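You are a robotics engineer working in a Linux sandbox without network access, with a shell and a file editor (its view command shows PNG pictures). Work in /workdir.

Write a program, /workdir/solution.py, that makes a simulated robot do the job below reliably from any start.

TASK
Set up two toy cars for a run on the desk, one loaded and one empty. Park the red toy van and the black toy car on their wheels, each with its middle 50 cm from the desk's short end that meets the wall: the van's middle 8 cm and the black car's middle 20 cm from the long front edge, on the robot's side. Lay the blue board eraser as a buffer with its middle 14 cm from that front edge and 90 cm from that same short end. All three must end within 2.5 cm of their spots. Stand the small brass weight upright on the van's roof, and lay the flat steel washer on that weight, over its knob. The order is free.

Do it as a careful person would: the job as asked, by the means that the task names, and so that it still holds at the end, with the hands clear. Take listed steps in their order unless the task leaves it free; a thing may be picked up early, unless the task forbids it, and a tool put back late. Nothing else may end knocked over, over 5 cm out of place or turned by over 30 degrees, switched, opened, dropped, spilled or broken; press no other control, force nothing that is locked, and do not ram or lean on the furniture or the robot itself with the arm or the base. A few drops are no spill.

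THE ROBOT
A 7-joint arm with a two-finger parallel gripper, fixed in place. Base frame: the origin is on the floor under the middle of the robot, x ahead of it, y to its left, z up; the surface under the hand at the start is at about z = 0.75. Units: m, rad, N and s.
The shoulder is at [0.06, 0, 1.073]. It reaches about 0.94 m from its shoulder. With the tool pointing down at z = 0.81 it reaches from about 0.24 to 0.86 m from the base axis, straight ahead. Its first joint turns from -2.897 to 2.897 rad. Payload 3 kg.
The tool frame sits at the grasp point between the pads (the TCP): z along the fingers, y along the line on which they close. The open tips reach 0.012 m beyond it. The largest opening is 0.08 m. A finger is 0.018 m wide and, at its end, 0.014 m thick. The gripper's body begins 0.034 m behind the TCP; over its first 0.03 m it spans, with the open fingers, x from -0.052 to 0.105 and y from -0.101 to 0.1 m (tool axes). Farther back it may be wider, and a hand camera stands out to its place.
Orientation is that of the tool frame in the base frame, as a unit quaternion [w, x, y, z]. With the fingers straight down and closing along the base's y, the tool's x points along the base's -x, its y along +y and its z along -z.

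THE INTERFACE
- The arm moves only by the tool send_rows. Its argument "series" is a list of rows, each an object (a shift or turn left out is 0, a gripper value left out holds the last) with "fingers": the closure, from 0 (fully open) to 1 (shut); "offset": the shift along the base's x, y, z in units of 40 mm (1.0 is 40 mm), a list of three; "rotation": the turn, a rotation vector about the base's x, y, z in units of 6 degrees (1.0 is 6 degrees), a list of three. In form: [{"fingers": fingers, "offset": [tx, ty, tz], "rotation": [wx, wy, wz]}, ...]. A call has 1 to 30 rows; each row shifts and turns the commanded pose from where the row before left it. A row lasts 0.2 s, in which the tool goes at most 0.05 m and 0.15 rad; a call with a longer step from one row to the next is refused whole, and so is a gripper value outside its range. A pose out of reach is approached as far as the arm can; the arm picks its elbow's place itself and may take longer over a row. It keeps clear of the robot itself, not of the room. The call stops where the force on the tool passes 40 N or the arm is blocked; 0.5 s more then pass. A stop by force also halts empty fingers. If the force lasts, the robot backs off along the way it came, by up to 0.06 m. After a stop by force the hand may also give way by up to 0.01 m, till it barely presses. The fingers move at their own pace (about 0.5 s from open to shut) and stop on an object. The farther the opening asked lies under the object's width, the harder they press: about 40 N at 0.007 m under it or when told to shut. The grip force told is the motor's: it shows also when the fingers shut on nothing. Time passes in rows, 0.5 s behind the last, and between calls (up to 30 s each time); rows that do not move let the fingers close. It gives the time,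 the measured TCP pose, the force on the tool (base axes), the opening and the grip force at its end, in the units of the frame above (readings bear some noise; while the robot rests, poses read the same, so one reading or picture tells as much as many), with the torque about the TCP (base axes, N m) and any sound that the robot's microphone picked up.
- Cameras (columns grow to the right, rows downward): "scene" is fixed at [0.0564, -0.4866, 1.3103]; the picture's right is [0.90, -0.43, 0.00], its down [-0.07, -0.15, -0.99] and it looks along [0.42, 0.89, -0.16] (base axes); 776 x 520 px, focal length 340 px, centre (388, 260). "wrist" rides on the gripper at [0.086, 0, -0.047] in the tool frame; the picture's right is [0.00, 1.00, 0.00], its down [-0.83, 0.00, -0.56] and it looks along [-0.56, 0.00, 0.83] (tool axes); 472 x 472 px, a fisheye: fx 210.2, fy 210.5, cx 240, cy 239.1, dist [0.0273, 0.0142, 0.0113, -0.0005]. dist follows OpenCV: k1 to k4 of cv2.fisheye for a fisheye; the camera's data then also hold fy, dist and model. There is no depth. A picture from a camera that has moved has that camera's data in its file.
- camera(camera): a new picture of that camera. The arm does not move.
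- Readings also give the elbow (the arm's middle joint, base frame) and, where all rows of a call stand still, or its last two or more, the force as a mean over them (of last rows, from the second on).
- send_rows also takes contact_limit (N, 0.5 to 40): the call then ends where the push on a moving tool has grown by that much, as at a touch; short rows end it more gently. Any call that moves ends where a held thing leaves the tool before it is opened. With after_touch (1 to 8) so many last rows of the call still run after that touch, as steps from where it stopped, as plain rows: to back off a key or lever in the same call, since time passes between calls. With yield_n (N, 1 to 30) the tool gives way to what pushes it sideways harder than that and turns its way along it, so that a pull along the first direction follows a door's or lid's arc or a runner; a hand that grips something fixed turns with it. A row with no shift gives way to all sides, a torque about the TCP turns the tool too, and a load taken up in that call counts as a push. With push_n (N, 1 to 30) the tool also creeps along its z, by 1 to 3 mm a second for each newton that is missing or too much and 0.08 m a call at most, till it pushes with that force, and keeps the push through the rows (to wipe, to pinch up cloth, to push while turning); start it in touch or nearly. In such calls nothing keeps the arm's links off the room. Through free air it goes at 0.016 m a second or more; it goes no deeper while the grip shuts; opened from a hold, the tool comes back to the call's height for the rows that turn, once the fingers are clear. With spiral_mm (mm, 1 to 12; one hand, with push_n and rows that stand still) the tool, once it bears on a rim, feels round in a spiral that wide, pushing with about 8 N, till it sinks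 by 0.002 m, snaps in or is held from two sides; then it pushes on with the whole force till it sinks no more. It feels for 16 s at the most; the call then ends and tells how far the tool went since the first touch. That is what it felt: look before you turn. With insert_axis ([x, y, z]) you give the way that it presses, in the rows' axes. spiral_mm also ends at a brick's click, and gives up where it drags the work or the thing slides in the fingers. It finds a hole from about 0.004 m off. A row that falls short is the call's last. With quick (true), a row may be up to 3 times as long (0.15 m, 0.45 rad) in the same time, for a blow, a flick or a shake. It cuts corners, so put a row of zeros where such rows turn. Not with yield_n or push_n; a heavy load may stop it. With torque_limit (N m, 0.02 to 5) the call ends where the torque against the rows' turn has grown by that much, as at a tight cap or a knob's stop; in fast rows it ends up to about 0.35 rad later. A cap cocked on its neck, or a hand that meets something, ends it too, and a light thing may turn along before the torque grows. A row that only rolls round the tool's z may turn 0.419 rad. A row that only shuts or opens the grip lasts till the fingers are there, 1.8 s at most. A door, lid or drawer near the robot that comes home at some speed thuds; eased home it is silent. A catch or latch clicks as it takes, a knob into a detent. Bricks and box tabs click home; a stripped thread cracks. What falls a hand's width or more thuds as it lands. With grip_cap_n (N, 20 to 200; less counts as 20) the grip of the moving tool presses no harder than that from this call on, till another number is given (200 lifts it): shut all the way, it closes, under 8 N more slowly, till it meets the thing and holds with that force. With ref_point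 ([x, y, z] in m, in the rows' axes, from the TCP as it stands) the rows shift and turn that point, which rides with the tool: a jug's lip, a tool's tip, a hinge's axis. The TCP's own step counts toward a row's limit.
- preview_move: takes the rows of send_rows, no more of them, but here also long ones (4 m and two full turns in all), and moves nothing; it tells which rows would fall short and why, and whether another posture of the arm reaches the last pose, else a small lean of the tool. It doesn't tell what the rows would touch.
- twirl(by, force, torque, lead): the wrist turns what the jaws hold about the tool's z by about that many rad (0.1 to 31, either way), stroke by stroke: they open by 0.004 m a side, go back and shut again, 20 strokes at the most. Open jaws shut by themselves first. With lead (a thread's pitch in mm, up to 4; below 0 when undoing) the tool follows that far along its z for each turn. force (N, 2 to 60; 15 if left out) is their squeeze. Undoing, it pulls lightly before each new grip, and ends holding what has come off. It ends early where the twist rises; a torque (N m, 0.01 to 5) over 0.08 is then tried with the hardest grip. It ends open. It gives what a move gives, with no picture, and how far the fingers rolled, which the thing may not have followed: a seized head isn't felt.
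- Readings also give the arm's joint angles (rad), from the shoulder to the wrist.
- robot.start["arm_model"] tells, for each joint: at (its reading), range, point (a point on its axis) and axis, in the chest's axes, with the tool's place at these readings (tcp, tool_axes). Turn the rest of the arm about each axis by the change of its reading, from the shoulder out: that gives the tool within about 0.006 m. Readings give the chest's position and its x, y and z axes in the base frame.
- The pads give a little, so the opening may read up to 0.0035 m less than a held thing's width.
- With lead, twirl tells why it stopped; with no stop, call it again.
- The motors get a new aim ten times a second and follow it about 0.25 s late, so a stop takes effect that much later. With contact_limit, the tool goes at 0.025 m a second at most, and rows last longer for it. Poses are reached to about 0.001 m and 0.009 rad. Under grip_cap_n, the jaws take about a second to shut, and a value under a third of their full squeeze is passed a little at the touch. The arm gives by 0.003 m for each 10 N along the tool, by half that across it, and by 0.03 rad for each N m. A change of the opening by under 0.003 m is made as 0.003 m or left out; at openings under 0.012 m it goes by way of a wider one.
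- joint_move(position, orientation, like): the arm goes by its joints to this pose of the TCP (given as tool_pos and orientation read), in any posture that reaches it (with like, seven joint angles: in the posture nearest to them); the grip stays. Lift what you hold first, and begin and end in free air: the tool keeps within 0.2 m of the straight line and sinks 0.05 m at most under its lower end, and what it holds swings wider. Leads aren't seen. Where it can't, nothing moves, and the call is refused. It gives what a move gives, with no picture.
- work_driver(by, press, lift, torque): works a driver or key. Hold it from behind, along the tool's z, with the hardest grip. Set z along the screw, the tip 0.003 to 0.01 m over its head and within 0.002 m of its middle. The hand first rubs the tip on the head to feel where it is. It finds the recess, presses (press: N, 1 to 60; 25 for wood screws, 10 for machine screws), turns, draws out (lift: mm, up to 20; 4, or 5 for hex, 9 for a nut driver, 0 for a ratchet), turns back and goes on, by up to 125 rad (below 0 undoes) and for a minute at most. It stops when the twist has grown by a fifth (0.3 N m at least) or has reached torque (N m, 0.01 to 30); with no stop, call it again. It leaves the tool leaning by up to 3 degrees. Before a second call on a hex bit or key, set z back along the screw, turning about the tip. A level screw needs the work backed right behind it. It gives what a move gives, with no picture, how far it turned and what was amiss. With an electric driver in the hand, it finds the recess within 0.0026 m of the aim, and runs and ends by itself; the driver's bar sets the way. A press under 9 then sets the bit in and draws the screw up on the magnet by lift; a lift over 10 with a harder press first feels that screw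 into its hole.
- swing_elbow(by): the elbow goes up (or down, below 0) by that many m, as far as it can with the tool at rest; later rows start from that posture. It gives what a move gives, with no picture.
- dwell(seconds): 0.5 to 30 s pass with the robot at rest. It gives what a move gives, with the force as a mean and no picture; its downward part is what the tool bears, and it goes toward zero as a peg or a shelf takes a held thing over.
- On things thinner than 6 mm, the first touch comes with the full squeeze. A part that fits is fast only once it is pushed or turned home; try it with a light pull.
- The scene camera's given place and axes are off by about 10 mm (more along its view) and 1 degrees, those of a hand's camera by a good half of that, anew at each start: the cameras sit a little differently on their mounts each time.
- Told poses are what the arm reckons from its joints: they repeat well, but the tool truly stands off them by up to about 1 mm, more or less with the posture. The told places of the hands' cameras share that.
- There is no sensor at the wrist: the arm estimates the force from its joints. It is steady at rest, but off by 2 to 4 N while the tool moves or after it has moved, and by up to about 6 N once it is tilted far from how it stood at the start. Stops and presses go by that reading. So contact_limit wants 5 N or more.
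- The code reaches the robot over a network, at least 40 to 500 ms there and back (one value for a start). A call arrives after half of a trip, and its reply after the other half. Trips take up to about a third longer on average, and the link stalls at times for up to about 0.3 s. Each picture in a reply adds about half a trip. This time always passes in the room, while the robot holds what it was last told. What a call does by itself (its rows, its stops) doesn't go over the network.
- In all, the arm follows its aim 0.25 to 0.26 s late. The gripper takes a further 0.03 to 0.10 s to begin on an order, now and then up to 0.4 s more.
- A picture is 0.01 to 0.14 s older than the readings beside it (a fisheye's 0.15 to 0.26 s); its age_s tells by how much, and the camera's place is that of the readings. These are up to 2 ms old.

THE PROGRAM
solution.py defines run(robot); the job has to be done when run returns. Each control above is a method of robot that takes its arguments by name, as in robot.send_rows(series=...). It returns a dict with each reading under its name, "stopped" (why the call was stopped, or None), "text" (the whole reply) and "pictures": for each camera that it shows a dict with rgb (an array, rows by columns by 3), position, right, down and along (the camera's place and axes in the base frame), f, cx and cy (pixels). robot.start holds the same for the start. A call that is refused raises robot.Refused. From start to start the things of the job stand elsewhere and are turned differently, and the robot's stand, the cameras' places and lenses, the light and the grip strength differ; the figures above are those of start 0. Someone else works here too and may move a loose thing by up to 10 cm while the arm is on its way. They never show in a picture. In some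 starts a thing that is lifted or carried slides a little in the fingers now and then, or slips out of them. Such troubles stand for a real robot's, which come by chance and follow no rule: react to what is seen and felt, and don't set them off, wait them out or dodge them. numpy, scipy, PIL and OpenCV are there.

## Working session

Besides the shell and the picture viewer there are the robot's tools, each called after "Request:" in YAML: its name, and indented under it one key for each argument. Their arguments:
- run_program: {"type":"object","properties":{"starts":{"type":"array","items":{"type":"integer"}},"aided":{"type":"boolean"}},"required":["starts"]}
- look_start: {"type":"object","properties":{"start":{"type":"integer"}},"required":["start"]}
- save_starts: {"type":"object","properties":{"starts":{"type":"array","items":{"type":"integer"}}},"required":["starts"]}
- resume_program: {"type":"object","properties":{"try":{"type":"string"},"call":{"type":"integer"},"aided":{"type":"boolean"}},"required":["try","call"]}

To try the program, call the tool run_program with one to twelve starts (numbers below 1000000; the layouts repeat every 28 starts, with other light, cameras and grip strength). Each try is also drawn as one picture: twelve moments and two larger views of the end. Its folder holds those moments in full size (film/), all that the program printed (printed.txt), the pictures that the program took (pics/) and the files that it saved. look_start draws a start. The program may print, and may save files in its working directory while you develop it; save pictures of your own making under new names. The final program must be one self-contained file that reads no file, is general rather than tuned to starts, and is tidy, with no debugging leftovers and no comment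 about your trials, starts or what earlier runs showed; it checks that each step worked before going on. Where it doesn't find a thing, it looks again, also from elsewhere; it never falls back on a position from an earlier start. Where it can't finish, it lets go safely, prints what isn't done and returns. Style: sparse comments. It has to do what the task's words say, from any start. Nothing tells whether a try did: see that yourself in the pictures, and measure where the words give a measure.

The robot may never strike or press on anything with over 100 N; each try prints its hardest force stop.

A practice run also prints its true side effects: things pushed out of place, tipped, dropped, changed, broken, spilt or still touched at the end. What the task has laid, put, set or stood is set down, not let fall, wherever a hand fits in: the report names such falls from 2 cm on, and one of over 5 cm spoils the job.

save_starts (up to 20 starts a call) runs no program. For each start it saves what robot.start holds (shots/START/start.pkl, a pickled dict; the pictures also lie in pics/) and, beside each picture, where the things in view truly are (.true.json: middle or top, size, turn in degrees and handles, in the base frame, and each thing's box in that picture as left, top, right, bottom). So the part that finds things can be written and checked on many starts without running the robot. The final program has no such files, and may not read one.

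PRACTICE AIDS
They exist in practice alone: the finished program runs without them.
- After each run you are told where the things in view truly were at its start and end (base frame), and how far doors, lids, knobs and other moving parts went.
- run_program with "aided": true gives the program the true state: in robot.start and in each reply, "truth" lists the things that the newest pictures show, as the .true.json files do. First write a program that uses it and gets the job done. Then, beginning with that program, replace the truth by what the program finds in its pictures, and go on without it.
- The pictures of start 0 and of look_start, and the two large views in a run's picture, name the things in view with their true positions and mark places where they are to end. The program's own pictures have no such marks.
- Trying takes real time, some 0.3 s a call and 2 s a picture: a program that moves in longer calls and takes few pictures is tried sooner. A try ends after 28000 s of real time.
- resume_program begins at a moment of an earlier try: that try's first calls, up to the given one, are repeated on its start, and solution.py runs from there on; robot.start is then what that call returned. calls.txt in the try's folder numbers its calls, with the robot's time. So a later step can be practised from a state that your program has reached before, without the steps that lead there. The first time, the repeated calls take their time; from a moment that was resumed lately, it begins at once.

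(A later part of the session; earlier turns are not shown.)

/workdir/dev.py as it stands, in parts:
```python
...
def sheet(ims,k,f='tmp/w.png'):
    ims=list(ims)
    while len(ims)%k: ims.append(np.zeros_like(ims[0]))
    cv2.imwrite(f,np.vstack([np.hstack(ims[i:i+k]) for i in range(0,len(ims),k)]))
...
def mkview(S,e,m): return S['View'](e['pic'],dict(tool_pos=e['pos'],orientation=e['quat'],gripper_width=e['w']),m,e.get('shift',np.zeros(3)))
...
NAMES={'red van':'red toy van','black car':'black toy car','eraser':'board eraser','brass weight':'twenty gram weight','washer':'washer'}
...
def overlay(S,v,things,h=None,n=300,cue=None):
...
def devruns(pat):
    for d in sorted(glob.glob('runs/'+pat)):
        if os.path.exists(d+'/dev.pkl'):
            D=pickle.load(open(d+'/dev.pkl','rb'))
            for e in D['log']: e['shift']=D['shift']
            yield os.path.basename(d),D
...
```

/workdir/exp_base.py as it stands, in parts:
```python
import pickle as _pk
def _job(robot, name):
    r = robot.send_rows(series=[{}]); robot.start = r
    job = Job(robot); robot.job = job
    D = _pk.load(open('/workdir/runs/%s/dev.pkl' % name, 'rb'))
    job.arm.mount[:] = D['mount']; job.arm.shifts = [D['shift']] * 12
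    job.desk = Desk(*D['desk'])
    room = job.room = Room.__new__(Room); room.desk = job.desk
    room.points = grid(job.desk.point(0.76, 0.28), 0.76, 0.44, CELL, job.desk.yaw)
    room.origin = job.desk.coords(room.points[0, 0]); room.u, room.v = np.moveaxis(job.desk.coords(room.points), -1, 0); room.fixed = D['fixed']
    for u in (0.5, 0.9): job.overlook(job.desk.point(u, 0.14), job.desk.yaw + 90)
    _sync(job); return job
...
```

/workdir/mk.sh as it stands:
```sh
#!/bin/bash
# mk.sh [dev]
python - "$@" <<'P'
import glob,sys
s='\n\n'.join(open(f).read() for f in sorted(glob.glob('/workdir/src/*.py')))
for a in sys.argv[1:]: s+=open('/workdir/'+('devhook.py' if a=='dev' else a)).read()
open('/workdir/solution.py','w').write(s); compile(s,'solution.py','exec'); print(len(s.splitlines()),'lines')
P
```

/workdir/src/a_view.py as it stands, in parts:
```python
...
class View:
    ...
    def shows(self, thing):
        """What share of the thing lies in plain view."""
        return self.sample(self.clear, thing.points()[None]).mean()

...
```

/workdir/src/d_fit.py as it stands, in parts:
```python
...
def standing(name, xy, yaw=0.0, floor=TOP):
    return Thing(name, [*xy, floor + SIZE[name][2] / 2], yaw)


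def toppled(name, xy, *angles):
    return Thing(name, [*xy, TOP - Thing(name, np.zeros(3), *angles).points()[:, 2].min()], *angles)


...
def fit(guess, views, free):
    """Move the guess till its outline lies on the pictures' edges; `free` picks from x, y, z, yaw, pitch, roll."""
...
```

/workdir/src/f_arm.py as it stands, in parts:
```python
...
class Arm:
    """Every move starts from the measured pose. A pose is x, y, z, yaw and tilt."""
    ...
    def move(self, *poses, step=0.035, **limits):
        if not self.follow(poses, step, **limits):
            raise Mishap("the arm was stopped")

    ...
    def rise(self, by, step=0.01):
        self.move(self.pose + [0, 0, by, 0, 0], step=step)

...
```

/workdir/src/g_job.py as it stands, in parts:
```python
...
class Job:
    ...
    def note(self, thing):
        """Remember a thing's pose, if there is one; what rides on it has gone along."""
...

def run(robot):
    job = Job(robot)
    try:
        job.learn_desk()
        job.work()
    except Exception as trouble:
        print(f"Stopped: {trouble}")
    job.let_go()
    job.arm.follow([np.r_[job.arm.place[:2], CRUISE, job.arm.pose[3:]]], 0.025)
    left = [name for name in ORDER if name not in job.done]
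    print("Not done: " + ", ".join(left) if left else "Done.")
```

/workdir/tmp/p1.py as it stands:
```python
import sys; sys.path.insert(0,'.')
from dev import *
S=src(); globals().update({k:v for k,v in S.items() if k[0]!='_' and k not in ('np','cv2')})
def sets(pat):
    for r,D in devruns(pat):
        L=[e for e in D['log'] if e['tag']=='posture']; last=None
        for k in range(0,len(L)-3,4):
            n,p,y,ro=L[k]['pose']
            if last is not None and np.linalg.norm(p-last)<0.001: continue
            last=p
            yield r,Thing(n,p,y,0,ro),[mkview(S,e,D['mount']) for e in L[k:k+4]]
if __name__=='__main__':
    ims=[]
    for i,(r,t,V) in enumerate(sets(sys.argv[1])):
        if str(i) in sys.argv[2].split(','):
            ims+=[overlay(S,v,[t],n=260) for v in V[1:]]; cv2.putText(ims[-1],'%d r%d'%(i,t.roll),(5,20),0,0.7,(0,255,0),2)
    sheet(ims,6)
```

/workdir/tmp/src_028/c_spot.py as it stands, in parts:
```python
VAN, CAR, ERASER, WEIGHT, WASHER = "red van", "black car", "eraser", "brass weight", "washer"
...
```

```bash
cd /workdir && cp good_028.py solution.py && grep -v "route\|search" runs/037_start33203/out.txt | cut -c1-230 | head -60
```

```text
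  #0-52 t87 p16 learn_desk  -> None |  w0.0801 
  #56-56 t123 p17 sight red van -> red van(0.5784 0.1719 0.7620 y45 l0 s0.52)[err [ 0.4 -0.1 -2. ] y0 tl0] |  w0.0801 
  #59-59 t130 p18 is_still red van -> False |  w0.0801 
  #56-59 pick red van(0.5784 0.1719 0.7620 y45 l0 s0.52)[err [ 0.4 -0.1 -2. ] y0 tl0] RAISED Mishap('the red van has moved')
  ## mess failed the red van has moved
  ## MESS red(0.915 0.131 z14 t0) era(0.720 0.141 z14 t0) bla(0.962 0.385 z12 t0) bra(0.821 0.207 z8 t0) was(0.972 0.026 z1 t6) t143
  #72-72 t151 p20 sight red van -> red van(0.5783 0.1720 0.7620 y45 l0 s0.52)[err [ 0.3  0.  -2. ] y-0 tl0] |  w0.0801 
      SOUND#79 thud, thud
  #72-79 pick red van(0.5783 0.1720 0.7620 y45 l0 s0.52)[err [341.3 554.  732. ] y178 tl121] RAISED Mishap('the fingers did not get the red van')
  ## mess failed the fingers did not get the red van
  ## MESS red(1.111 -0.423 z-736 t0) era(0.720 0.141 z14 t0) bla(0.962 0.385 z12 t0) bra(0.821 0.207 z8 t0) was(0.972 0.026 z1 t6) t178
  #92-92 t188 p23 sight black car -> black car(0.7920 0.3184 0.7600 y-16 l0 s0.49)[err [-0.   0.4 -2. ] y1 tl0] |  w0.0801 
  #92-101 t206 p24 pick black car -> [0.0009 0.     0.0092] | [  0.7922   0.3168   0.7691  73.2557 -15.0461] w0.0751 20N
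  #101-105 t226 p24 carry black car -> None | [  0.657    0.0606   0.7867  44.8716 -15.2446] w0.0751 20N
      touch#107 ['set_down'] z21.6 [-1.9, 0.4, 1.8]
  #107-111 t239 p24 release black car -> None | [ 0.6572  0.0605  0.8062 44.8523 51.861 ] w0.0801 
  #101-111 t239 p24 put_aside black car -> None |  w0.0801 
  ## MESS red(1.111 -0.423 z-736 t0) era(0.720 0.141 z14 t0) bla(1.049 0.084 z12 t0) bra(0.821 0.207 z8 t0) was(0.972 0.026 z1 t6) t249
  #125-125 t259 p27 sight red van -> red van(0.5621 0.1514 0.7620 y226 l0 s0.02)[err [238.1 508.4 748. ] y39 tl0] |  w0.0801 
  #125-171 find red van RAISED Mishap('the red van was not found')
red van: the red van was not found
  #173-207 find red van RAISED Mishap('the red van was not found')
red van: the red van was not found
  #209-244 find red van RAISED Mishap('the red van was not found')
red van: the red van was not found
  #246-281 find red van RAISED Mishap('the red van was not found')
red van: the red van was not found
  #283-317 find red van RAISED Mishap('the red van was not found')
red van: the red van was not found
  #319-354 find red van RAISED Mishap('the red van was not found')
red van: the red van was not found
  #356-391 find red van RAISED Mishap('the red van was not found')
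red van: the red van was not found
  #393-427 find red van RAISED Mishap('the red van was not found')
red van: the red van was not found
  #429-464 find red van RAISED Mishap('the red van was not found')
red van: the red van was not found
  #466-501 find red van RAISED Mishap('the red van was not found')
red van: the red van was not found
  #506-513 t906 p142 find black car -> None |  w0.0801 
  #517-517 t914 p143 sight eraser -> eraser(0.4480 0.3180 0.7640 y45 l0 s0.74)[err [0. 1. 0.] y0 tl0] |  w0.0801 
  #517-525 t927 p144 pick eraser -> [ 0.0001 -0.      0.0029] | [ 0.4481  0.3181  0.7669 45.3893 -0.2113] w0.0354 18N
  #525-527 t935 p144 carry eraser -> None | [ 0.5746  0.1885  0.7857 45.134  -0.    ] w0.0350 17N
      touch#528 ['set_down'] z16.8 [-2.0, -0.6, 1.7]
  #528-532 t946 p144 release eraser -> None | [ 0.5738  0.1887  0.8099 45.134  -0.    ] w0.0801 
  #535-535 t950 p145 sight eraser -> eraser(0.5743 0.1885 0.7640 y45 l0 s0.72)[err [1.3 0.5 0. ] y0 tl0] |  w0.0801 
  #543-550 t978 p149 sight black car -> black car(0.6401 0.0443 0.7600 y-43 l0 s0.65)[err [ 0.1  0.3 -2. ] y0 tl0] |  w0.0801 
  #550-558 t998 p150 pick black car -> [-0.0001  0.      0.005 ] | [  0.64     0.0443   0.765  -42.7087   0.362 ] w0.0291 19N
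  #558-563 t1020 p150 carry black car -> None | [  0.3344   0.5169   0.7822 -44.6665   0.4675] w0.0291 19N
      touch#565 ['set_down'] z15.0 [-0.9, -0.8, -2.2]
  #565-569 t1033 p150 release black car -> None | [  0.3349   0.5148   0.7999 -45.645   -0.0167] w0.0801 
  #572-572 t1036 p151 sight black car -> black car(0.3351 0.5157 0.7600 y-45 l0 s0.63)[err [ 0.1  0.7 -2. ] y-0 tl0] |  w0.0801 
  #577-577 t1047 p152 sight eraser -> eraser(0.5740 0.1885 0.7640 y45 l0 s0.73)[err [1.  0.5 0. ] y0 tl0] |  w0.0801 
  #581-581 t1056 p153 sight black car -> black car(0.3348 0.5158 0.7600 y-45 l0 s0.66)[err [-0.2  0.8 -2. ] y-0 tl0] |  w0.0801 
  ## END red(1.111 -0.423 z-736 t0) era(0.900 0.138 z14 t0) bla(0.500 0.200 z12 t0) bra(0.821 0.207 z8 t0) was(0.972 0.026 z1 t6) t1066
left {'washer', 'red van', 'brass weight'}
```

```bash
cd /workdir && grep -v "route\|search" runs/037_start34242/out.txt | cut -c1-230 | head -100
```

```text
  #0-44 t69 p13 learn_desk  -> None |  w0.0799 
  #48-48 t106 p14 sight red van -> red van(0.5520 0.1768 0.7620 y45 l0 s0.59)[err [ 0.  -0.2 -2. ] y-0 tl0] |  w0.0799 
  #51-51 t112 p15 is_still red van -> False |  w0.0799 
  #48-51 pick red van(0.5520 0.1768 0.7620 y45 l0 s0.59)[err [ 0.  -0.2 -2. ] y-0 tl0] RAISED Mishap('the red van has moved')
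  ## mess failed the red van has moved
  ## MESS red(0.945 0.166 z14 t0) era(0.800 0.155 z14 t0) bla(0.964 0.385 z12 t0) bra(0.627 0.190 z8 t0) was(1.050 0.101 z1 t0) t125
  #64-64 t134 p17 sight red van -> red van(0.5519 0.1767 0.7620 y45 l0 s0.59)[err [-0.1 -0.3 -2. ] y-0 tl0] |  w0.0799 
  #64-71 pick red van(0.5519 0.1767 0.7620 y45 l0 s0.59)[err [-51.1 -37.3  -2. ] y-8 tl0] RAISED Mishap('the fingers did not get the red van')
  ## mess failed the fingers did not get the red van
  ## MESS red(0.955 0.228 z14 t0) era(0.800 0.155 z14 t0) bla(0.964 0.385 z12 t0) bra(0.627 0.190 z8 t0) was(1.050 0.101 z1 t0) t162
  #84-84 t173 p20 sight black car -> black car(0.7214 0.3181 0.7600 y-17 l0 s0.62)[err [ 0.4  0.1 -2. ] y-0 tl0] |  w0.0799 
  #84-91 t187 p21 pick black car -> [-0.0002  0.      0.0093] | [  0.7211   0.3155   0.7689  72.8614 -14.7077] w0.0753 18N
  #91-95 t203 p21 carry black car -> None | [  0.641    0.1183   0.7862  44.7121 -14.8345] w0.0753 18N
      touch#97 ['set_down'] z22.4 [-0.6, -0.3, 0.0]
  #97-101 t216 p21 release black car -> None | [ 0.6411  0.1175  0.8065 45.175  52.1835] w0.0799 
  #91-101 t216 p21 put_aside black car -> None |  w0.0799 
  ## MESS red(0.955 0.228 z14 t0) era(0.800 0.155 z14 t0) bla(1.061 0.160 z12 t0) bra(0.627 0.190 z8 t0) was(1.050 0.101 z1 t0) t224
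  #116-116 t237 p25 sight red van -> red van(0.6032 0.2136 0.7620 y52 l0 s0.47)[err [ 0.2 -0.4 -2. ] y-1 tl0] |  w0.0799 
  #116-123 t250 p26 pick red van -> [0.0003 0.     0.0035] | [ 0.6035  0.2137  0.7655 51.951  -0.309 ] w0.0289 18N
  #123-128 t277 p26 carry red van -> None | [  0.1776   0.432    0.7841 -45.0286   0.1316] w0.0289 18N
      touch#129 ['set_down'] z15.3 [1.2, -0.9, 1.5]
  #129-133 t288 p26 release red van -> None | [  0.178    0.4312   0.804  -45.5397  -0.1944] w0.0799 
  #136-136 t292 p27 sight red van -> red van(0.1784 0.4315 0.7620 y-45 l0 s0.55)[err [ 0.4  0.5 -2. ] y-0 tl0] |  w0.0799 
  #140-148 t315 p30 find black car -> None |  w0.0799 
  #153-153 t322 p31 sight eraser -> eraser(0.4426 0.2726 0.7640 y45 l0 s0.77)[err [0.6 0.6 0. ] y-0 tl0] |  w0.0799 
  #153-160 t335 p32 pick eraser -> [0.0002 0.     0.0027] | [ 0.4432  0.2723  0.7667 44.772   0.2305] w0.0343 20N
  #160-162 t341 p32 carry eraser -> None | [ 0.5019  0.1913  0.7852 44.772   0.2305] w0.0343 20N
      touch#163 ['set_down'] z16.7 [0.6, -0.6, -0.1]
  #163-167 t353 p32 release eraser -> None | [ 0.502   0.1912  0.8097 44.7727 -0.1059] w0.0799 
  #170-170 t356 p33 sight eraser -> eraser(0.5019 0.1905 0.7640 y45 l0 s0.78)[err [0.9 0.5 0. ] y-0 tl0] |  w0.0799 
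  #179-186 t387 p37 sight black car -> black car(0.6299 0.0915 0.7600 y-46 l0 s0.70)[err [-0.1  0.5 -2. ] y-0 tl0] |  w0.0799 
  #186-194 t402 p38 pick black car -> [-0.0002 -0.      0.0045] | [  0.6297   0.0911   0.7645 133.9938  -0.0448] w0.0292 17N
      REACH#198 [0.2805, 0.4593, 0.7824] [2.857, -1.721, -1.714, 2.224, -1.777, 1.548, -0.386]
  #194-198 t422 p38 carry black car -> None | [  0.2805   0.4593   0.7824 133.9938  -0.0448] w0.0292 18N
      REACH#199 [0.2806, 0.4593, 0.7824] [2.857, -1.719, -1.714, 2.224, -1.777, 1.546, -0.386]
      REACH#200 [0.2806, 0.4604, 0.7823] [2.861, -1.719, -1.714, 2.22, -1.777, 1.546, -0.386]
      REACH#201 [0.2807, 0.4603, 0.7823] [2.861, -1.719, -1.714, 2.22, -1.777, 1.546, -0.386]
      REACH#202 [0.2794, 0.4605, 0.7821] [2.862, -1.719, -1.714, 2.222, -1.777, 1.546, -0.384]
      REACH#203 [0.2795, 0.4605, 0.7821] [2.862, -1.719, -1.714, 2.222, -1.777, 1.546, -0.384]
black car: the arm does not get there
      touch#204 ['let_go'] z14.6 [-0.3, -2.6, 2.0]
      REACH#209 [0.2795, 0.4602, 0.8531] [2.855, -1.721, -1.555, 2.251, -1.674, 1.663, -0.379]
      REACH#215 [0.2831, 0.4608, 0.7982] [2.859, -1.723, -1.676, 2.222, -1.752, 1.58, -0.618]
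      REACH#216 [0.2872, 0.4626, 0.7969] [2.857, -1.724, -1.679, 2.215, -1.758, 1.569, -0.902]
  #210-217 t452 p41 sight black car -> black car(0.2802 0.4595 0.7600 y-46 l0 s0.69)[err [-0.8 -0.5 -2. ] y0 tl0] |  w0.0799 
      REACH#218 [0.2881, 0.4612, 0.8475] [2.855, -1.724, -1.564, 2.234, -1.688, 1.663, -0.897]
      REACH#219 [0.288, 0.4611, 0.8516] [2.857, -1.719, -1.555, 2.234, -1.679, 1.667, -0.836]
      REACH#222 [0.287, 0.4612, 0.8516] [2.857, -1.721, -1.557, 2.236, -1.679, 1.667, -0.827]
  #223-223 t457 p43 sight black car -> black car(0.2812 0.4591 0.7600 y-46 l0 s0.70)[err [ 0.2 -0.9 -2. ] y-0 tl0] |  w0.0799 
  #223-231 t471 p44 pick black car -> [-0.0006 -0.      0.006 ] | [  0.2815   0.4586   0.766  133.8435   0.0449] w0.0292 18N
      REACH#233 [0.2807, 0.46, 0.7838] [2.855, -1.724, -1.71, 2.225, -1.78, 1.548, -0.384]
  #231-233 t474 p44 carry black car -> None | [  0.2807   0.46     0.7838 133.843   -0.2402] w0.0292 18N
      REACH#234 [0.2805, 0.4601, 0.7838] [2.855, -1.724, -1.71, 2.225, -1.78, 1.548, -0.384]
      REACH#235 [0.2805, 0.4601, 0.7838] [2.855, -1.724, -1.71, 2.225, -1.78, 1.548, -0.384]
      REACH#236 [0.2806, 0.4601, 0.7838] [2.855, -1.724, -1.71, 2.225, -1.78, 1.548, -0.384]
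      REACH#237 [0.2806, 0.4601, 0.7838] [2.855, -1.724, -1.71, 2.225, -1.78, 1.548, -0.384]
      REACH#238 [0.2805, 0.4601, 0.7838] [2.855, -1.724, -1.71, 2.225, -1.78, 1.548, -0.384]
black car: the arm does not get there
      touch#239 ['let_go'] z16.0 [-0.2, -0.6, 0.9]
      REACH#244 [0.2803, 0.4586, 0.8534] [2.859, -1.662, -1.571, 2.246, -1.634, 1.625, -0.375]
      REACH#250 [0.282, 0.4603, 0.7992] [2.861, -1.721, -1.674, 2.225, -1.754, 1.585, -0.611]
      REACH#251 [0.2851, 0.4615, 0.7977] [2.857, -1.721, -1.679, 2.222, -1.759, 1.573, -0.84]
  #245-252 t503 p47 sight black car -> black car(0.2788 0.4599 0.7600 y-46 l0 s0.70)[err [-0.2 -0.1 -2. ] y-0 tl0] |  w0.0799 
      REACH#253 [0.2862, 0.4602, 0.8469] [2.854, -1.656, -1.588, 2.238, -1.646, 1.602, -0.834]
      REACH#254 [0.2874, 0.4609, 0.8504] [2.857, -1.724, -1.557, 2.234, -1.681, 1.669, -0.785]
      REACH#258 [0.2873, 0.4604, 0.8534] [2.855, -1.66, -1.573, 2.236, -1.639, 1.618, -0.78]
  #259-259 t510 p49 sight black car -> black car(0.2795 0.4595 0.7600 y-47 l0 s0.71)[err [ 0.5 -0.5 -2. ] y-1 tl0] |  w0.0799 
      REACH#260 [0.2805, 0.4584, 0.8537] [2.857, -1.723, -1.552, 2.25, -1.674, 1.679, -0.415]
      REACH#268 [0.2803, 0.4596, 0.787] [2.855, -1.717, -1.705, 2.229, -1.772, 1.55, -0.372]
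  #259-269 pick black car(0.2795 0.4595 0.7600 y-47 l0 s0.71)[err [ 0.5 -0.5 -2. ] y-1 tl0] RAISED Mishap('the fingers did not get the black car')
black car: the fingers did not get the black car
      REACH#273 [0.333, 0.4033, 0.8543] [2.857, -0.639, -1.948, 2.375, -0.948, 0.745, 2.079]
      REACH#279 [0.2809, 0.4602, 0.7984] [2.854, -1.723, -1.677, 2.231, -1.754, 1.574, -0.553]
      REACH#280 [0.283, 0.4609, 0.7983] [2.855, -1.721, -1.677, 2.224, -1.751, 1.573, -0.717]
  #274-281 t550 p53 sight black car -> black car(0.2785 0.4606 0.7600 y-46 l0 s0.67)[err [-0.5  0.6 -2. ] y-0 tl0] |  w0.0799 
      REACH#282 [0.2829, 0.4592, 0.852] [2.855, -1.723, -1.555, 2.246, -1.677, 1.67, -0.71]
      REACH#283 [0.2842, 0.4602, 0.8542] [2.857, -1.719, -1.55, 2.241, -1.672, 1.672, -0.677]
      REACH#286 [0.3323, 0.4061, 0.8557] [2.861, -0.651, -1.941, 2.365, -0.946, 0.766, 2.07]
      REACH#287 [0.3337, 0.4047, 0.8557] [2.855, -0.649, -1.941, 2.367, -0.946, 0.764, 2.075]
      REACH#288 [0.3333, 0.404, 0.8567] [2.859, -0.623, -1.948, 2.377, -0.923, 0.735, 2.079]
  #289-289 t563 p55 sight black car -> black car(0.2787 0.4605 0.7600 y-46 l0 s0.69)[err [-0.3  0.5 -2. ] y-0 tl0] |  w0.0799 
      REACH#290 [0.3333, 0.4038, 0.8577] [2.855, -0.621, -1.944, 2.379, -0.922, 0.737, 2.075]
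      REACH#291 [0.3323, 0.404, 0.8578] [2.852, -0.625, -1.943, 2.377, -0.915, 0.738, 2.079]
      REACH#294 [0.3323, 0.404, 0.8578] [2.852, -0.625, -1.943, 2.377, -0.915, 0.738, 2.079]
      REACH#295 [0.3323, 0.404, 0.8578] [2.852, -0.625, -1.943, 2.377, -0.915, 0.738, 2.079]
      REACH#296 [0.332, 0.4035, 0.8576] [2.848, -0.628, -1.941, 2.379, -0.906, 0.74, 2.079]
      REACH#297 [0.3316, 0.4035, 0.8577] [2.848, -0.627, -1.941, 2.381, -0.909, 0.738, 2.079]
      REACH#298 [0.3306, 0.4035, 0.8568] [2.852, -0.627, -1.943, 2.381, -0.911, 0.737, 2.084]
  #289-298 pick black car(0.2787 0.4605 0.7600 y-46 l0 s0.69)[err [-0.3  0.5 -2. ] y-0 tl0] RAISED Mishap('the arm does not get there')
black car: the arm does not get there
      REACH#301 [0.2922, 0.445, 0.8574] [2.855, -1.614, -1.569, 2.173, -1.464, 1.648, 1.244]
      REACH#302 [0.2925, 0.445, 0.8571] [2.857, -1.651, -1.555, 2.171, -1.489, 1.682, 1.239]
      REACH#308 [0.2794, 0.4606, 0.7985] [2.859, -1.721, -1.677, 2.231, -1.752, 1.576, -0.431]
      REACH#309 [0.2829, 0.4618, 0.798] [2.857, -1.721, -1.679, 2.224, -1.754, 1.567, -0.654]
  #303-310 t591 p59 sight black car -> black car(0.2780 0.4613 0.7600 y-46 l0 s0.49)[err [-1.   1.3 -2. ] y-0 tl0] |  w0.0799 
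      REACH#311 [0.2824, 0.4601, 0.8482] [2.859, -1.721, -1.564, 2.241, -1.679, 1.665, -0.641]
      REACH#312 [0.2842, 0.4608, 0.852] [2.861, -1.717, -1.557, 2.239, -1.674, 1.667, -0.592]
      REACH#315 [0.2828, 0.4611, 0.8528] [2.859, -1.723, -1.553, 2.241, -1.676, 1.67, -0.583]
      REACH#316 [0.2829, 0.4611, 0.8527] [2.859, -1.721, -1.553, 2.241, -1.674, 1.67, -0.581]
  #317-317 t598 p61 sight black car -> black car(0.2795 0.4599 0.7600 y-47 l0 s0.72)[err [ 0.5 -0.1 -2. ] y-1 tl0] |  w0.0799 
```

```bash
cd /workdir && grep -v "route\|search" runs/037_start34242/out.txt | cut -c1-200 | tail -n +101 | grep -v REACH | head -30; echo; grep -c REACH runs/0{14,15,16,17,18,19,2,3}*/out.txt | grep -v ":0"; sed -n 160,200p runs/037_start34242/calls.txt | tr '\n' ';'
```

```text
  #317-326 pick black car(0.2795 0.4599 0.7600 y-47 l0 s0.72)[err [ 0.5 -0.1 -2. ] y-1 tl0] RAISED Mishap('the arm does not get there')
black car: the arm does not get there
  #332-339 t628 p65 sight black car -> black car(0.2787 0.4596 0.7600 y-45 l0 s0.71)[err [-0.3 -0.4 -2. ] y1 tl0] |  w0.0799 
  #347-347 t642 p67 sight black car -> black car(0.2797 0.4605 0.7600 y-46 l0 s0.71)[err [ 0.7  0.5 -2. ] y0 tl0] |  w0.0799 
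  #347-356 pick black car(0.2797 0.4605 0.7600 y-46 l0 s0.71)[err [ 0.7  0.5 -2. ] y0 tl0] RAISED Mishap('the arm does not get there')
black car: the arm does not get there
  #361-369 t669 p71 sight black car -> black car(0.2785 0.4608 0.7600 y134 l0 s0.57)[err [-0.5  0.8 -2. ] y180 tl0] |  w0.0799 
  #378-378 t686 p73 sight black car -> black car(0.2789 0.4603 0.7600 y-46 l0 s0.72)[err [-0.1  0.3 -2. ] y0 tl0] |  w0.0799 
  #378-385 t699 p74 pick black car -> [0.     0.     0.0047] | [  0.2792   0.4606   0.7647 134.2044  -0.1338] w0.0292 17N
  #385-387 t704 p74 carry black car -> None | [  0.2619   0.5167   0.7815 134.6105  -0.1057] w0.0292 18N
      touch#388 ['set_down'] z14.9 [1.2, -0.7, 1.5]
  #388-392 t715 p74 release black car -> None | [  0.2624   0.5165   0.7994 134.6105  -0.1057] w0.0799 
  #395-395 t718 p75 sight black car -> black car(0.2614 0.5169 0.7600 y-46 l0 s0.69)[err [-0.6 -0.1 -2. ] y0 tl0] |  w0.0799 
  #404-404 t735 p77 sight brass weight -> brass weight(0.3455 0.4198 0.7583 y0 l0 s0.64)[err [ 0.5 -0.2  0.3] y0 tl0] |  w0.0799 
  #404-413 t756 p78 pick brass weight -> [ 0.0007 -0.      0.0057] | [ 0.3459  0.4204  0.764  44.9227  0.2994] w0.0151 18N
  #413-416 t765 p78 carry brass weight -> None | [ 0.1708  0.4403  0.793  44.6671  0.2991] w0.0151 17N
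      touch#417 ['set_down'] z37.6 [1.9, -2.7, 1.8]
  #417-421 t774 p78 release brass weight -> None | [ 0.1706  0.4403  0.8191 44.7728 -0.0436] w0.0797 
  #424-424 t777 p79 sight brass weight -> brass weight(0.1690 0.4410 0.7823 y0 l0 s0.82)[err [-0.   1.   0.3] y0 tl5] |  w0.0797 
  #433-433 t793 p81 sight washer -> washer(0.5800 0.0566 0.7512 y0 l0 s0.63)[err [ 0.  -0.4  0.2] y0 tl0] |  w0.0797 
      touch#438 ['pick'] z12.5 [1.8, -0.8, 3.7]
  #433-440 t809 p81 pick washer -> [ 0.0002 -0.      0.0112] | [ 0.5801  0.0568  0.7625 44.9224 -0.    ] w0.0227 18N
  #440-445 t834 p81 carry washer -> None | [ 0.169   0.4422  0.809  45.2839 -0.1499] w0.0227 18N
      slide -0.7 mid [ 0.2 -0.  11.2] [ 0.9  0.6 11. ]
  #451-455 t849 p82 release washer -> None | [ 0.1688  0.4404  0.8143 45.2838 -0.0441] w0.0799 
  #458-462 t863 p85 sight washer -> washer(0.1682 0.4409 0.7864 y0 l2 s0.66)[err [ 0.2 -0.1  1.4] y0 tl1] |  w0.0799 
  #467-467 t879 p86 sight eraser -> eraser(0.5021 0.1906 0.7640 y45 l0 s0.80)[err [1.1 0.6 0. ] y-0 tl0] |  w0.0799 
  #471-471 t889 p87 sight black car -> black car(0.2614 0.5168 0.7600 y-46 l0 s0.67)[err [-0.6 -0.2 -2. ] y0 tl0] |  w0.0799 
  #473-473 t896 p88 sight red van -> red van(0.1771 0.4327 0.7620 y-45 l0 s0.58)[err [ 0.1  0.7 -2. ] y0 tl0] |  w0.0799 
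  #476-481 t913 p91 sight washer -> washer(0.1683 0.4410 0.7863 y0 l1 s0.64)[err [0.3 0.  1.3] y0 tl1] |  w0.0799 

runs/030_start33203/out.txt:11
runs/031_start16811/out.txt:12
runs/037_start16811/out.txt:7
runs/037_start34242/out.txt:75
160 335.4 s send_rows;161 337.2 s send_rows;162 340.9 s send_rows;163 346.0 s send_rows;164 347.6 s send_rows;165 349.1 s send_rows;166 351.2 s send_rows;167 352.7 s send_rows;168 354.3 s send_rows;169 356.2 s send_rows;170 356.4 s camera;171 359.5 s send_rows;172 361.2 s send_rows;173 362.7 s swing_elbow;174 362.9 s camera;175 364.4 s send_rows;176 368.1 s send_rows;177 369.2 s swing_elbow;178 371.6 s send_rows;179 371.8 s camera;180 376.4 s send_rows;181 378.1 s send_rows;182 378.3 s camera;183 379.5 s send_rows;184 385.6 s send_rows;185 386.8 s send_rows;186 387.0 s camera;187 389.1 s send_rows;188 392.4 s send_rows;189 392.6 s camera;190 396.0 s send_rows;191 397.5 s send_rows;192 398.6 s send_rows;193 400.7 s send_rows;194 402.5 s send_rows;195 404.1 s send_rows;196 410.8 s send_rows;197 417.5 s send_rows;198 422.2 s send_rows;199 423.1 s send_rows;200 424.1 s send_rows;grep: runs/016*/out.txt: No such file or directory
```

```bash
cd /workdir && for r in 16811 29053; do echo == $r; grep -v "route\|search\|touch\|release" runs/037_start$r/out.txt | cut -c1-190 | head -64; done
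```

```text
== 16811
  #0-46 t66 p14 learn_desk  -> None |  w0.0800 
  #50-50 t103 p15 sight red van -> red van(0.5994 0.1540 0.7620 y45 l0 s0.51)[err [ 0.4  1.  -2. ] y-0 tl0] |  w0.0800 
  #53-53 t109 p16 is_still red van -> False |  w0.0800 
  #50-53 pick red van(0.5994 0.1540 0.7620 y45 l0 s0.51)[err [ 0.4  1.  -2. ] y-0 tl0] RAISED Mishap('the red van has moved')
  ## mess failed the red van has moved
  ## MESS red(0.945 0.082 z14 t0) era(0.647 0.103 z14 t0) bla(0.964 0.385 z12 t0) bra(0.734 0.031 z8 t0) was(1.037 0.044 z1 t0) t122
  #66-66 t131 p18 sight black car -> black car(0.8263 0.3538 0.7600 y-16 l0 s0.59)[err [-0.7  0.8 -2. ] y1 tl0] |  w0.0800 
      REACH#69 [0.8183, 0.3501, 0.9759] [0.527, 1.199, -0.482, 0.503, 0.668, 1.344, -1.018]
      REACH#71 [0.8221, 0.3502, 0.8386] [0.487, 1.407, -0.368, 0.449, 0.607, 1.171, -1.033]
      REACH#74 [0.821, 0.3497, 0.8194] [0.473, 1.417, -0.297, 0.469, 0.541, 1.127, -1.033]
      REACH#75 [0.8199, 0.35, 0.8157] [0.468, 1.428, -0.283, 0.456, 0.525, 1.131, -1.028]
      REACH#76 [0.8195, 0.3493, 0.8073] [0.426, 1.417, -0.117, 0.483, 0.354, 1.094, -1.005]
      REACH#77 [0.819, 0.3491, 0.8029] [0.424, 1.429, -0.113, 0.473, 0.351, 1.091, -1.005]
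      REACH#78 [0.8182, 0.3486, 0.7996] [0.41, 1.403, -0.056, 0.524, 0.295, 1.063, -1.002]
  #66-78 pick black car(0.8263 0.3538 0.7600 y-16 l0 s0.59)[err [-0.7  0.8 -2. ] y1 tl0] RAISED Mishap('the arm does not get there')
  ## mess failed the arm does not get there
  ## MESS red(0.945 0.082 z14 t0) era(0.647 0.103 z14 t0) bla(0.964 0.385 z12 t0) bra(0.734 0.031 z8 t0) was(1.037 0.044 z1 t0) t164
  #88-94 t179 p23 find brass weight -> None |  w0.0800 
  #98-98 t184 p24 sight red van -> red van(0.5992 0.1541 0.7620 y45 l0 s0.51)[err [ 0.2  1.1 -2. ] y0 tl0] |  w0.0800 
  #98-105 t197 p25 pick red van -> [-0.0004  0.      0.0033] | [ 0.5992  0.1536  0.7653 44.7731  0.2991] w0.0289 19N
  #105-110 t225 p25 carry red van -> None | [  0.2825   0.4686   0.7848 -45.2836   0.2115] w0.0289 18N
  #119-119 t240 p26 sight red van -> red van(0.2835 0.4672 0.7620 y-46 l0 s0.50)[err [-0.5  1.2 -2. ] y0 tl0] |  w0.0799 
  #123-130 t261 p29 find black car -> None |  w0.0799 
  #134-134 t267 p30 sight eraser -> eraser(0.4029 0.3794 0.7640 y45 l0 s0.60)[err [-0.1  0.4  0. ] y-0 tl0] |  w0.0799 
  #134-141 t279 p31 pick eraser -> [-0.      0.      0.0025] | [ 0.4032  0.3791  0.7665 45.2835 -0.1674] w0.0350 17N
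  #141-144 t290 p31 carry eraser -> None | [ 0.6081  0.2251  0.7851 45.2835  0.1674] w0.0343 17N
  #152-152 t305 p32 sight eraser -> eraser(0.6086 0.2265 0.7640 y45 l0 s0.72)[err [0.6 0.5 0. ] y0 tl0] |  w0.0800 
  #159-159 t318 p34 sight black car -> black car(0.8268 0.3536 0.7600 y-17 l0 s0.60)[err [-0.2  0.6 -2. ] y0 tl0] |  w0.0800 
  #159-168 t332 p35 pick black car -> [-0.0142  0.      0.0019] | [  0.8377   0.3506   0.7687 162.9228  29.6816] w0.0292 19N
      stop#171 stopped in row 18: the held thing left the tool; the commanded pose is now the measured on [0.6633, 0.299, 0.7848] [1.2, -1.5, -2.5] 0.0114
  #168-171 carry black car RAISED Mishap('it slipped from the fingers')
black car: it slipped from the fingers
  #180-187 t377 p39 sight black car -> black car(0.6257 0.3210 0.7600 y-42 l0 s0.66)[err [-0.3  1.  -2. ] y-0 tl0] |  w0.0800 
  #194-194 t394 p41 sight black car -> black car(0.6257 0.3211 0.7600 y-43 l0 s0.65)[err [-0.3  1.1 -2. ] y-1 tl0] |  w0.0800 
  #194-201 t406 p42 pick black car -> [0.    0.    0.005] | [  0.6255   0.3208   0.765  -42.9222  -0.2551] w0.0292 19N
      stop#203 stopped in row 7: the held thing left the tool; the commanded pose is now the measured one [0.5944, 0.3378, 0.7826] [0.3, -0.6, 1.7] 0.0119
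  #201-203 carry black car RAISED Mishap('it slipped from the fingers')
black car: it slipped from the fingers
  #210-218 t434 p45 sight black car -> black car(0.5934 0.3360 0.7600 y-45 l0 s0.63)[err [ 0.4  1.  -2. ] y0 tl0] |  w0.0800 
  #226-226 t452 p47 sight black car -> black car(0.5937 0.3356 0.7600 y-45 l0 s0.65)[err [ 0.7  0.6 -2. ] y-0 tl0] |  w0.0800 
  #226-233 t465 p48 pick black car -> [0.0001 0.     0.0047] | [  0.5937   0.3355   0.7647 -45.2839  -0.0266] w0.0292 18N
  #233-236 t476 p48 carry black car -> None | [  0.3701   0.5519   0.7816 -45.2839   0.1499] w0.0292 18N
  #245-245 t491 p49 sight black car -> black car(0.3679 0.5522 0.7600 y-45 l0 s0.61)[err [-0.1  1.2 -2. ] y0 tl0] |  w0.0794 
  #252-252 t504 p51 sight brass weight -> brass weight(0.4136 0.2669 0.7583 y0 l0 s0.63)[err [-0.4  0.9  0.3] y0 tl0] |  w0.0794 
  #255-255 t508 p52 is_still brass weight -> False |  w0.0794 
  #252-255 pick brass weight(0.4136 0.2669 0.7583 y0 l0 s0.63)[err [-0.4  0.9  0.3] y0 tl0] RAISED Mishap('the brass weight has moved')
brass weight: the brass weight has moved
  #264-264 t521 p54 sight brass weight -> brass weight(0.4138 0.2672 0.7583 y0 l0 s0.62)[err [-0.2  1.2  0.3] y0 tl0] |  w0.0794 
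  #264-271 t533 p55 pick brass weight -> [-0.     -0.      0.0057] | [ 0.4136  0.2674  0.7641 44.7728  0.1495] w0.0150 20N
  #271-274 t546 p55 carry brass weight -> None | [ 0.2766  0.4763  0.7935 44.3052  0.0432] w0.0150 21N
  #283-283 t558 p56 sight brass weight -> brass weight(0.2742 0.4747 0.7823 y0 l0 s0.80)[err [-0.8  0.7  0.3] y0 tl6] |  w0.0797 
  #290-290 t571 p58 sight washer -> washer(0.6372 0.0619 0.7512 y0 l0 s0.37)[err [0.2 0.9 0.2] y0 tl0] |  w0.0797 
  #290-297 t586 p58 pick washer -> [0.0006 0.     0.0124] | [ 0.6377  0.0622  0.7637 44.5607 -0.0192] w0.0226 19N
      stop#300 stopped in row 23: the held thing left the tool; the commanded pose is now the measured on [0.5778, 0.3228, 0.7747] [0.9, 0.2, -0.5] 0.0072
  #297-300 carry washer RAISED Mishap('it slipped from the fingers')
washer: it slipped from the fingers
  #311-311 t617 p60 sight washer -> washer(0.5947 0.3226 0.7512 y0 l0 s0.42)[err [-0.3  0.6  0.2] y0 tl0] |  w0.0800 
  #315-315 t625 p61 sight brass weight -> brass weight(0.2740 0.4745 0.7823 y0 l0 s0.79)[err [-1.   0.5  0.3] y0 tl6] |  w0.0800 
  #322-322 t637 p63 sight washer -> washer(0.5943 0.3223 0.7512 y0 l0 s0.40)[err [-0.7  0.3  0.2] y0 tl0] |  w0.0800 
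  #322-329 t651 p63 pick washer -> [ 0.0006 -0.      0.0126] | [ 0.5942  0.323   0.7638 74.6341  0.0478] w0.0229 18N
  #329-333 t668 p63 carry washer -> None | [ 0.275   0.4762  0.8109 44.518  -0.1735] w0.0229 17N
      slide -0.7 mid [ 0.6 -0.  12.6] [ 0.2 -0.2 11.9]
  #344-348 t693 p67 sight washer -> washer(0.2729 0.4754 0.7857 y0 l7 s0.56)[err [-0.1  0.4  0.7] y-0 tl6] |  w0.0794 
  #352-352 t708 p68 sight eraser -> eraser(0.6086 0.2264 0.7640 y45 l0 s0.65)[err [0.6 0.4 0. ] y-0 tl0] |  w0.0794 
== 29053
  #0-43 t71 p13 learn_desk  -> None |  w0.0800 
  #47-47 t109 p14 sight red van -> red van(0.5934 0.2519 0.7620 y45 l0 s0.58)[err [ 0.4  0.9 -2. ] y-0 tl0] |  w0.0800 
  #47-54 t123 p15 pick red van -> [ 0.0001 -0.      0.0088] | [  0.5956   0.2488   0.77   134.7744 -25.2095] w0.0752 20N
  #54-57 t133 p15 carry red van -> None | [  0.6421   0.1179   0.7883  44.9761 -25.2052] w0.0752 20N
  #54-63 t147 p15 put_aside red van -> None |  w0.0800 
  ## MESS red(1.052 0.143 z13 t111) era(0.723 0.050 z14 t0) bla(0.964 0.385 z12 t0) bra(0.787 0.128 z8 t0) was(1.071 0.054 z1 t0) t156
  #73-80 t180 p19 sight red van -> red van(0.6457 0.1211 0.7629 y-47 l114 s0.57)[err [-1.3  0.1 -0.1] y0 tl111] |  w0.0800 
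  #83-83 t187 p20 is_still red van -> False |  w0.0800 
  #80-83 pick red van(0.6457 0.1211 0.7629 y-47 l114 s0.57)[err [-1.3  0.1 -0.1] y0 tl111] RAISED Mishap('the red van has moved')
  ## mess failed the red van has moved
  ## MESS red(1.052 0.143 z13 t111) era(0.723 0.050 z14 t0) bla(0.964 0.385 z12 t0) bra(0.787 0.128 z8 t0) was(1.071 0.054 z1 t0) t201
  #95-95 t210 p22 sight black car -> black car(0.7566 0.3537 0.7600 y-17 l0 s0.61)[err [-0.4 -0.3 -2. ] y-0 tl0] |  w0.0800 
  #95-102 t225 p23 pick black car -> [0.0004 0.     0.0094] | [  0.7568   0.3515   0.7692  72.9052 -15.1527] w0.0750 18N
      stop#104 stopped in row 7: the held thing left the tool; the commanded pose is now the measured one [0.794, 0.3363, 0.7864] [-0.4, 1.0, 0.0] 0.0517
  #102-104 carry black car RAISED Mishap('it slipped from the fingers')
  #102-104 put_aside black car RAISED Mishap('it slipped from the fingers')
  ## mess failed it slipped from the fingers
  ## MESS red(1.052 0.143 z13 t111) era(0.723 0.050 z14 t0) bla(0.989 0.410 z12 t0) bra(0.787 0.128 z8 t0) was(1.071 0.054 z1 t0) t247
  #121-128 t273 p28 sight red van -> red van(0.6449 0.1210 0.7629 y313 l114 s0.58)[err [-2.1 -0.  -0.1] y0 tl111] |  w0.0796 
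  #128-135 t287 p29 pick red van -> [-0.0002  0.      0.0013] | [  0.6451   0.1208   0.7642 133.4822  -0.1957] w0.0199 21N
  #135-137 t291 p29 carry red van -> None | [  0.6441   0.1204   0.7867 134.8657  -0.1936] w0.0199 21N
  #135-142 t303 p29 put_aside red van -> None |  w0.0800 
  #145-152 t321 p32 sight red van -> red van(0.6433 0.1208 0.7629 y314 l114 s0.58)[err [-1.7 -0.2 -0.1] y-0 tl111] |  w0.0800 
  #159-166 t352 p36 sight red van -> red van(0.6433 0.1207 0.7629 y314 l114 s0.58)[err [-1.7 -0.3 -0.1] y0 tl111] |  w0.0800 
  #166-173 t366 p37 pick red van -> [-0.0008 -0.      0.0013] | [  0.6436   0.1199   0.7642 134.4595  -0.2218] w0.0199 20N
  #173-175 t370 p37 carry red van -> None | [  0.6445   0.1193   0.7859 134.8213  -0.5554] w0.0199 20N
  #173-180 t382 p37 put_aside red van -> None |  w0.0800 
  #183-190 t400 p40 sight red van -> red van(0.6442 0.1201 0.7629 y-45 l114 s0.57)[err [-1.8  0.1 -0.1] y-0 tl111] |  w0.0800 
  #197-204 t429 p44 sight red van -> red van(0.6445 0.1200 0.7629 y-45 l114 s0.58)[err [-1.5  0.  -0.1] y-0 tl111] |  w0.0800 
  #204-213 t452 p45 pick red van -> [-0.0002 -0.      0.0014] | [  0.6446   0.1204   0.7643 -45.3897   0.0884] w0.0199 20N
  #213-215 t456 p45 carry red van -> None | [  0.6448   0.1205   0.7861 -45.3891   0.317 ] w0.0199 20N
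  #213-220 t468 p45 put_aside red van -> None |  w0.0800 
  #223-230 t486 p48 sight red van -> red van(0.6452 0.1207 0.7629 y313 l114 s0.55)[err [-0.8  0.7 -0.1] y0 tl111] |  w0.0800 
  #237-244 t516 p52 sight red van -> red van(0.6444 0.1205 0.7629 y313 l114 s0.57)[err [-1.6  0.5 -0.1] y0 tl111] |  w0.0800 
  #244-251 t531 p53 pick red van -> [ 0.0001 -0.      0.0007] | [  0.644    0.1203   0.7636 133.0759   0.0318] w0.0199 20N
  #251-253 t535 p53 carry red van -> None | [  0.6438   0.1205   0.7865 134.6103  -0.0884] w0.0199 20N
  #251-258 t547 p53 put_aside red van -> None |  w0.0800 
  #261-268 t570 p56 sight red van -> red van(0.6452 0.1209 0.7629 y313 l114 s0.56)[err [-1.8  0.9 -0.1] y0 tl111] |  w0.0800 
  #275-282 t604 p60 sight red van -> red van(0.6447 0.1195 0.7629 y312 l114 s0.42)[err [-2.3 -0.5 -0.1] y-1 tl111] |  w0.0800 
  #282-289 t616 p61 pick red van -> [-0.0017  0.      0.0046] | [  0.6467   0.1219   0.7666 221.4813 -19.8965] w0.0758 20N
  #289-292 t627 p61 carry red van -> None | [  0.6393   0.1152   0.7895  45.0386 -20.0181] w0.0758 20N
  #289-298 t641 p61 put_aside red van -> None |  w0.0800 
  #301-309 t666 p64 sight red van -> red van(0.6361 0.1116 0.7620 y129 l0 s0.59)[err [ 1.1  0.6 -2. ] y0 tl0] |  w0.0800 
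  #318-318 t683 p66 sight red van -> red van(0.6353 0.1114 0.7620 y129 l0 s0.55)[err [ 0.3  0.4 -2. ] y-0 tl0] |  w0.0800 
  #318-325 t696 p67 pick red van -> [ 0.0004 -0.      0.0038] | [  0.6348   0.1115   0.7658 128.9697  -0.0987] w0.0289 19N
  #325-329 t717 p67 carry red van -> None | [  0.2139   0.4694   0.7847 134.4606   0.017 ] w0.0289 19N
  #338-338 t734 p68 sight red van -> red van(0.2154 0.4671 0.7620 y135 l0 s0.55)[err [-0.6  0.1 -2. ] y-0 tl0] |  w0.0798 
  #347-347 t750 p70 sight eraser -> eraser(0.3500 0.2898 0.7640 y45 l0 s0.59)[err [-0.   0.8  0. ] y-0 tl0] |  w0.0798 
  #347-358 t768 p71 pick eraser -> [0.0004 0.     0.0028] | [ 0.3506  0.2897  0.7668 44.5173  0.106 ] w0.0353 17N
  #358-361 t782 p71 carry eraser -> None | [ 0.5395  0.2259  0.7861 44.5607 -0.0626] w0.0336 19N
  #370-370 t798 p72 sight eraser -> eraser(0.5384 0.2272 0.7640 y44 l0 s0.78)[err [0.4 1.2 0. ] y-1 tl0] |  w0.0800 
  #380-380 t818 p75 sight black car -> black car(0.7915 0.3538 0.7600 y74 l0 s0.60)[err [-0.5 -0.2 -2. ] y1 tl0] |  w0.0800 
  #380-387 t832 p76 pick black car -> [-0.0238 -0.      0.0053] | [ 0.7844  0.3311  0.7653 73.3272 -0.    ] w0.0298 19N
      stop#392 stopped in row 6: the held thing left the tool; the commanded pose is now the measured one [0.3482, 0.5001, 0.7819] [1.2, 0.7, -0.7] 0.0122
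  #387-392 carry black car RAISED Mishap('it slipped from the fingers')
black car: it slipped from the fingers
  #399-406 t887 p79 sight black car -> black car(0.3479 0.5071 0.7600 y131 l0 s0.71)[err [-0.1  0.1 -2. ] y0 tl0] |  w0.0800 
  #414-414 t902 p81 sight black car -> black car(0.3483 0.5071 0.7600 y-48 l0 s0.66)[err [ 0.3  0.1 -2. ] y-179 tl0] |  w0.0800 
  #414-421 t916 p82 pick black car -> [0.     0.     0.0051] | [  0.3483   0.5072   0.7651 131.2259  -0.1043] w0.0291 20N
  #421-423 t920 p82 carry black car -> None | [  0.2988   0.5527   0.7822 134.4608   0.0783] w0.0291 20N
  #431-431 t935 p83 sight black car -> black car(0.2995 0.5524 0.7600 y-46 l0 s0.58)[err [-0.5  0.4 -2. ] y-180 tl0] |  w0.0800 
  #438-438 t949 p85 sight brass weight -> brass weight(0.4502 0.2981 0.7583 y0 l0 s0.69)[err [0.2 0.1 0.3] y0 tl0] |  w0.0800 
  #441-441 t954 p86 is_still brass weight -> False |  w0.0800 
  #438-441 pick brass weight(0.4502 0.2981 0.7583 y0 l0 s0.69)[err [49.2 55.1  0.3] y0 tl0] RAISED Mishap('the brass weight has moved')
```

```bash
cd /workdir && cat > tmp/p4.py <<'P'
import sys; sys.path.insert(0,'tmp'); sys.path.insert(0,'.')
from p1 import *
ims=[]
for r,k,n in (('037_start33203',18,VAN),('037_start34242',15,VAN),('037_start16811',16,VAN),('037_start16811',52,WEIGHT),('037_start29053',20,VAN),('037_start29053',15,VAN)):
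    D=next(devruns(r))[1]; e=D['log'][k-1]; v=mkview(S,e,D['mount']); T=e['all'][NAMES[n]]
    t=standing(n,T['centre'][:2],T['yaw']) if T['tilt']<45 else toppled(n,T['centre'][:2],T['yaw'],0,114)
    f=fit(t,[v],(0,1)); print(r,e['tag'],'%.2f'%f.score,np.round((f.place-t.place)*1000,1),v.shows(t),e['tilt'])
    ims.append(overlay(S,v,[t,f],n=400,h=110))
sheet(ims,3)
P
python tmp/p4.py
python - <<'P'
s=open('/workdir/exp_base.py').read()
s=s[:s.index('def _job')]+'''
def run(robot):
    r = robot.send_rows(series=[{}]); robot.start = r; arm = Arm(robot)
    def say(tag): print(tag, np.round(arm.pose, 3), arm.reading['joint angles'], arm.reading['elbow'])
    say('start'); arm.rise(0.018); say('up')
    for p in np.linspace(arm.pose, [0.262, 0.517, 0.783, 134, 0], 8)[1:]:
        arm.move(p + [0, 0, 0.03, 0, 0], step=0.01); say('on')
    for k in range(2):
        arm.note(robot.swing_elbow(by=0.3)); say('swung'); print(arm.reading['text'][:200])
'''
open('/workdir/exp_6.py','w').write(s)
P
./mk.sh exp_6.py
```

```text
037_start33203 pick 0.37 [-3.   6.5  0. ] 1.0 -25.03186070304256
037_start34242 pick 0.42 [-4.   7.3  0. ] 1.0 -25.106242253801785
037_start16811 pick 0.41 [-2.8  7.3  0. ] 1.0 -25.06847229464936
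037_start16811 pick 0.14 [0.  1.1 0. ] 1.0 -0.2118275233950708
037_start29053 pick 0.23 [-7.7 -5.3  0. ] 1.0 -20.04015833974619
037_start29053 pick 0.42 [ 3.3 -3.1  0. ] 1.0 -25.106242253801785
1383 lines
```

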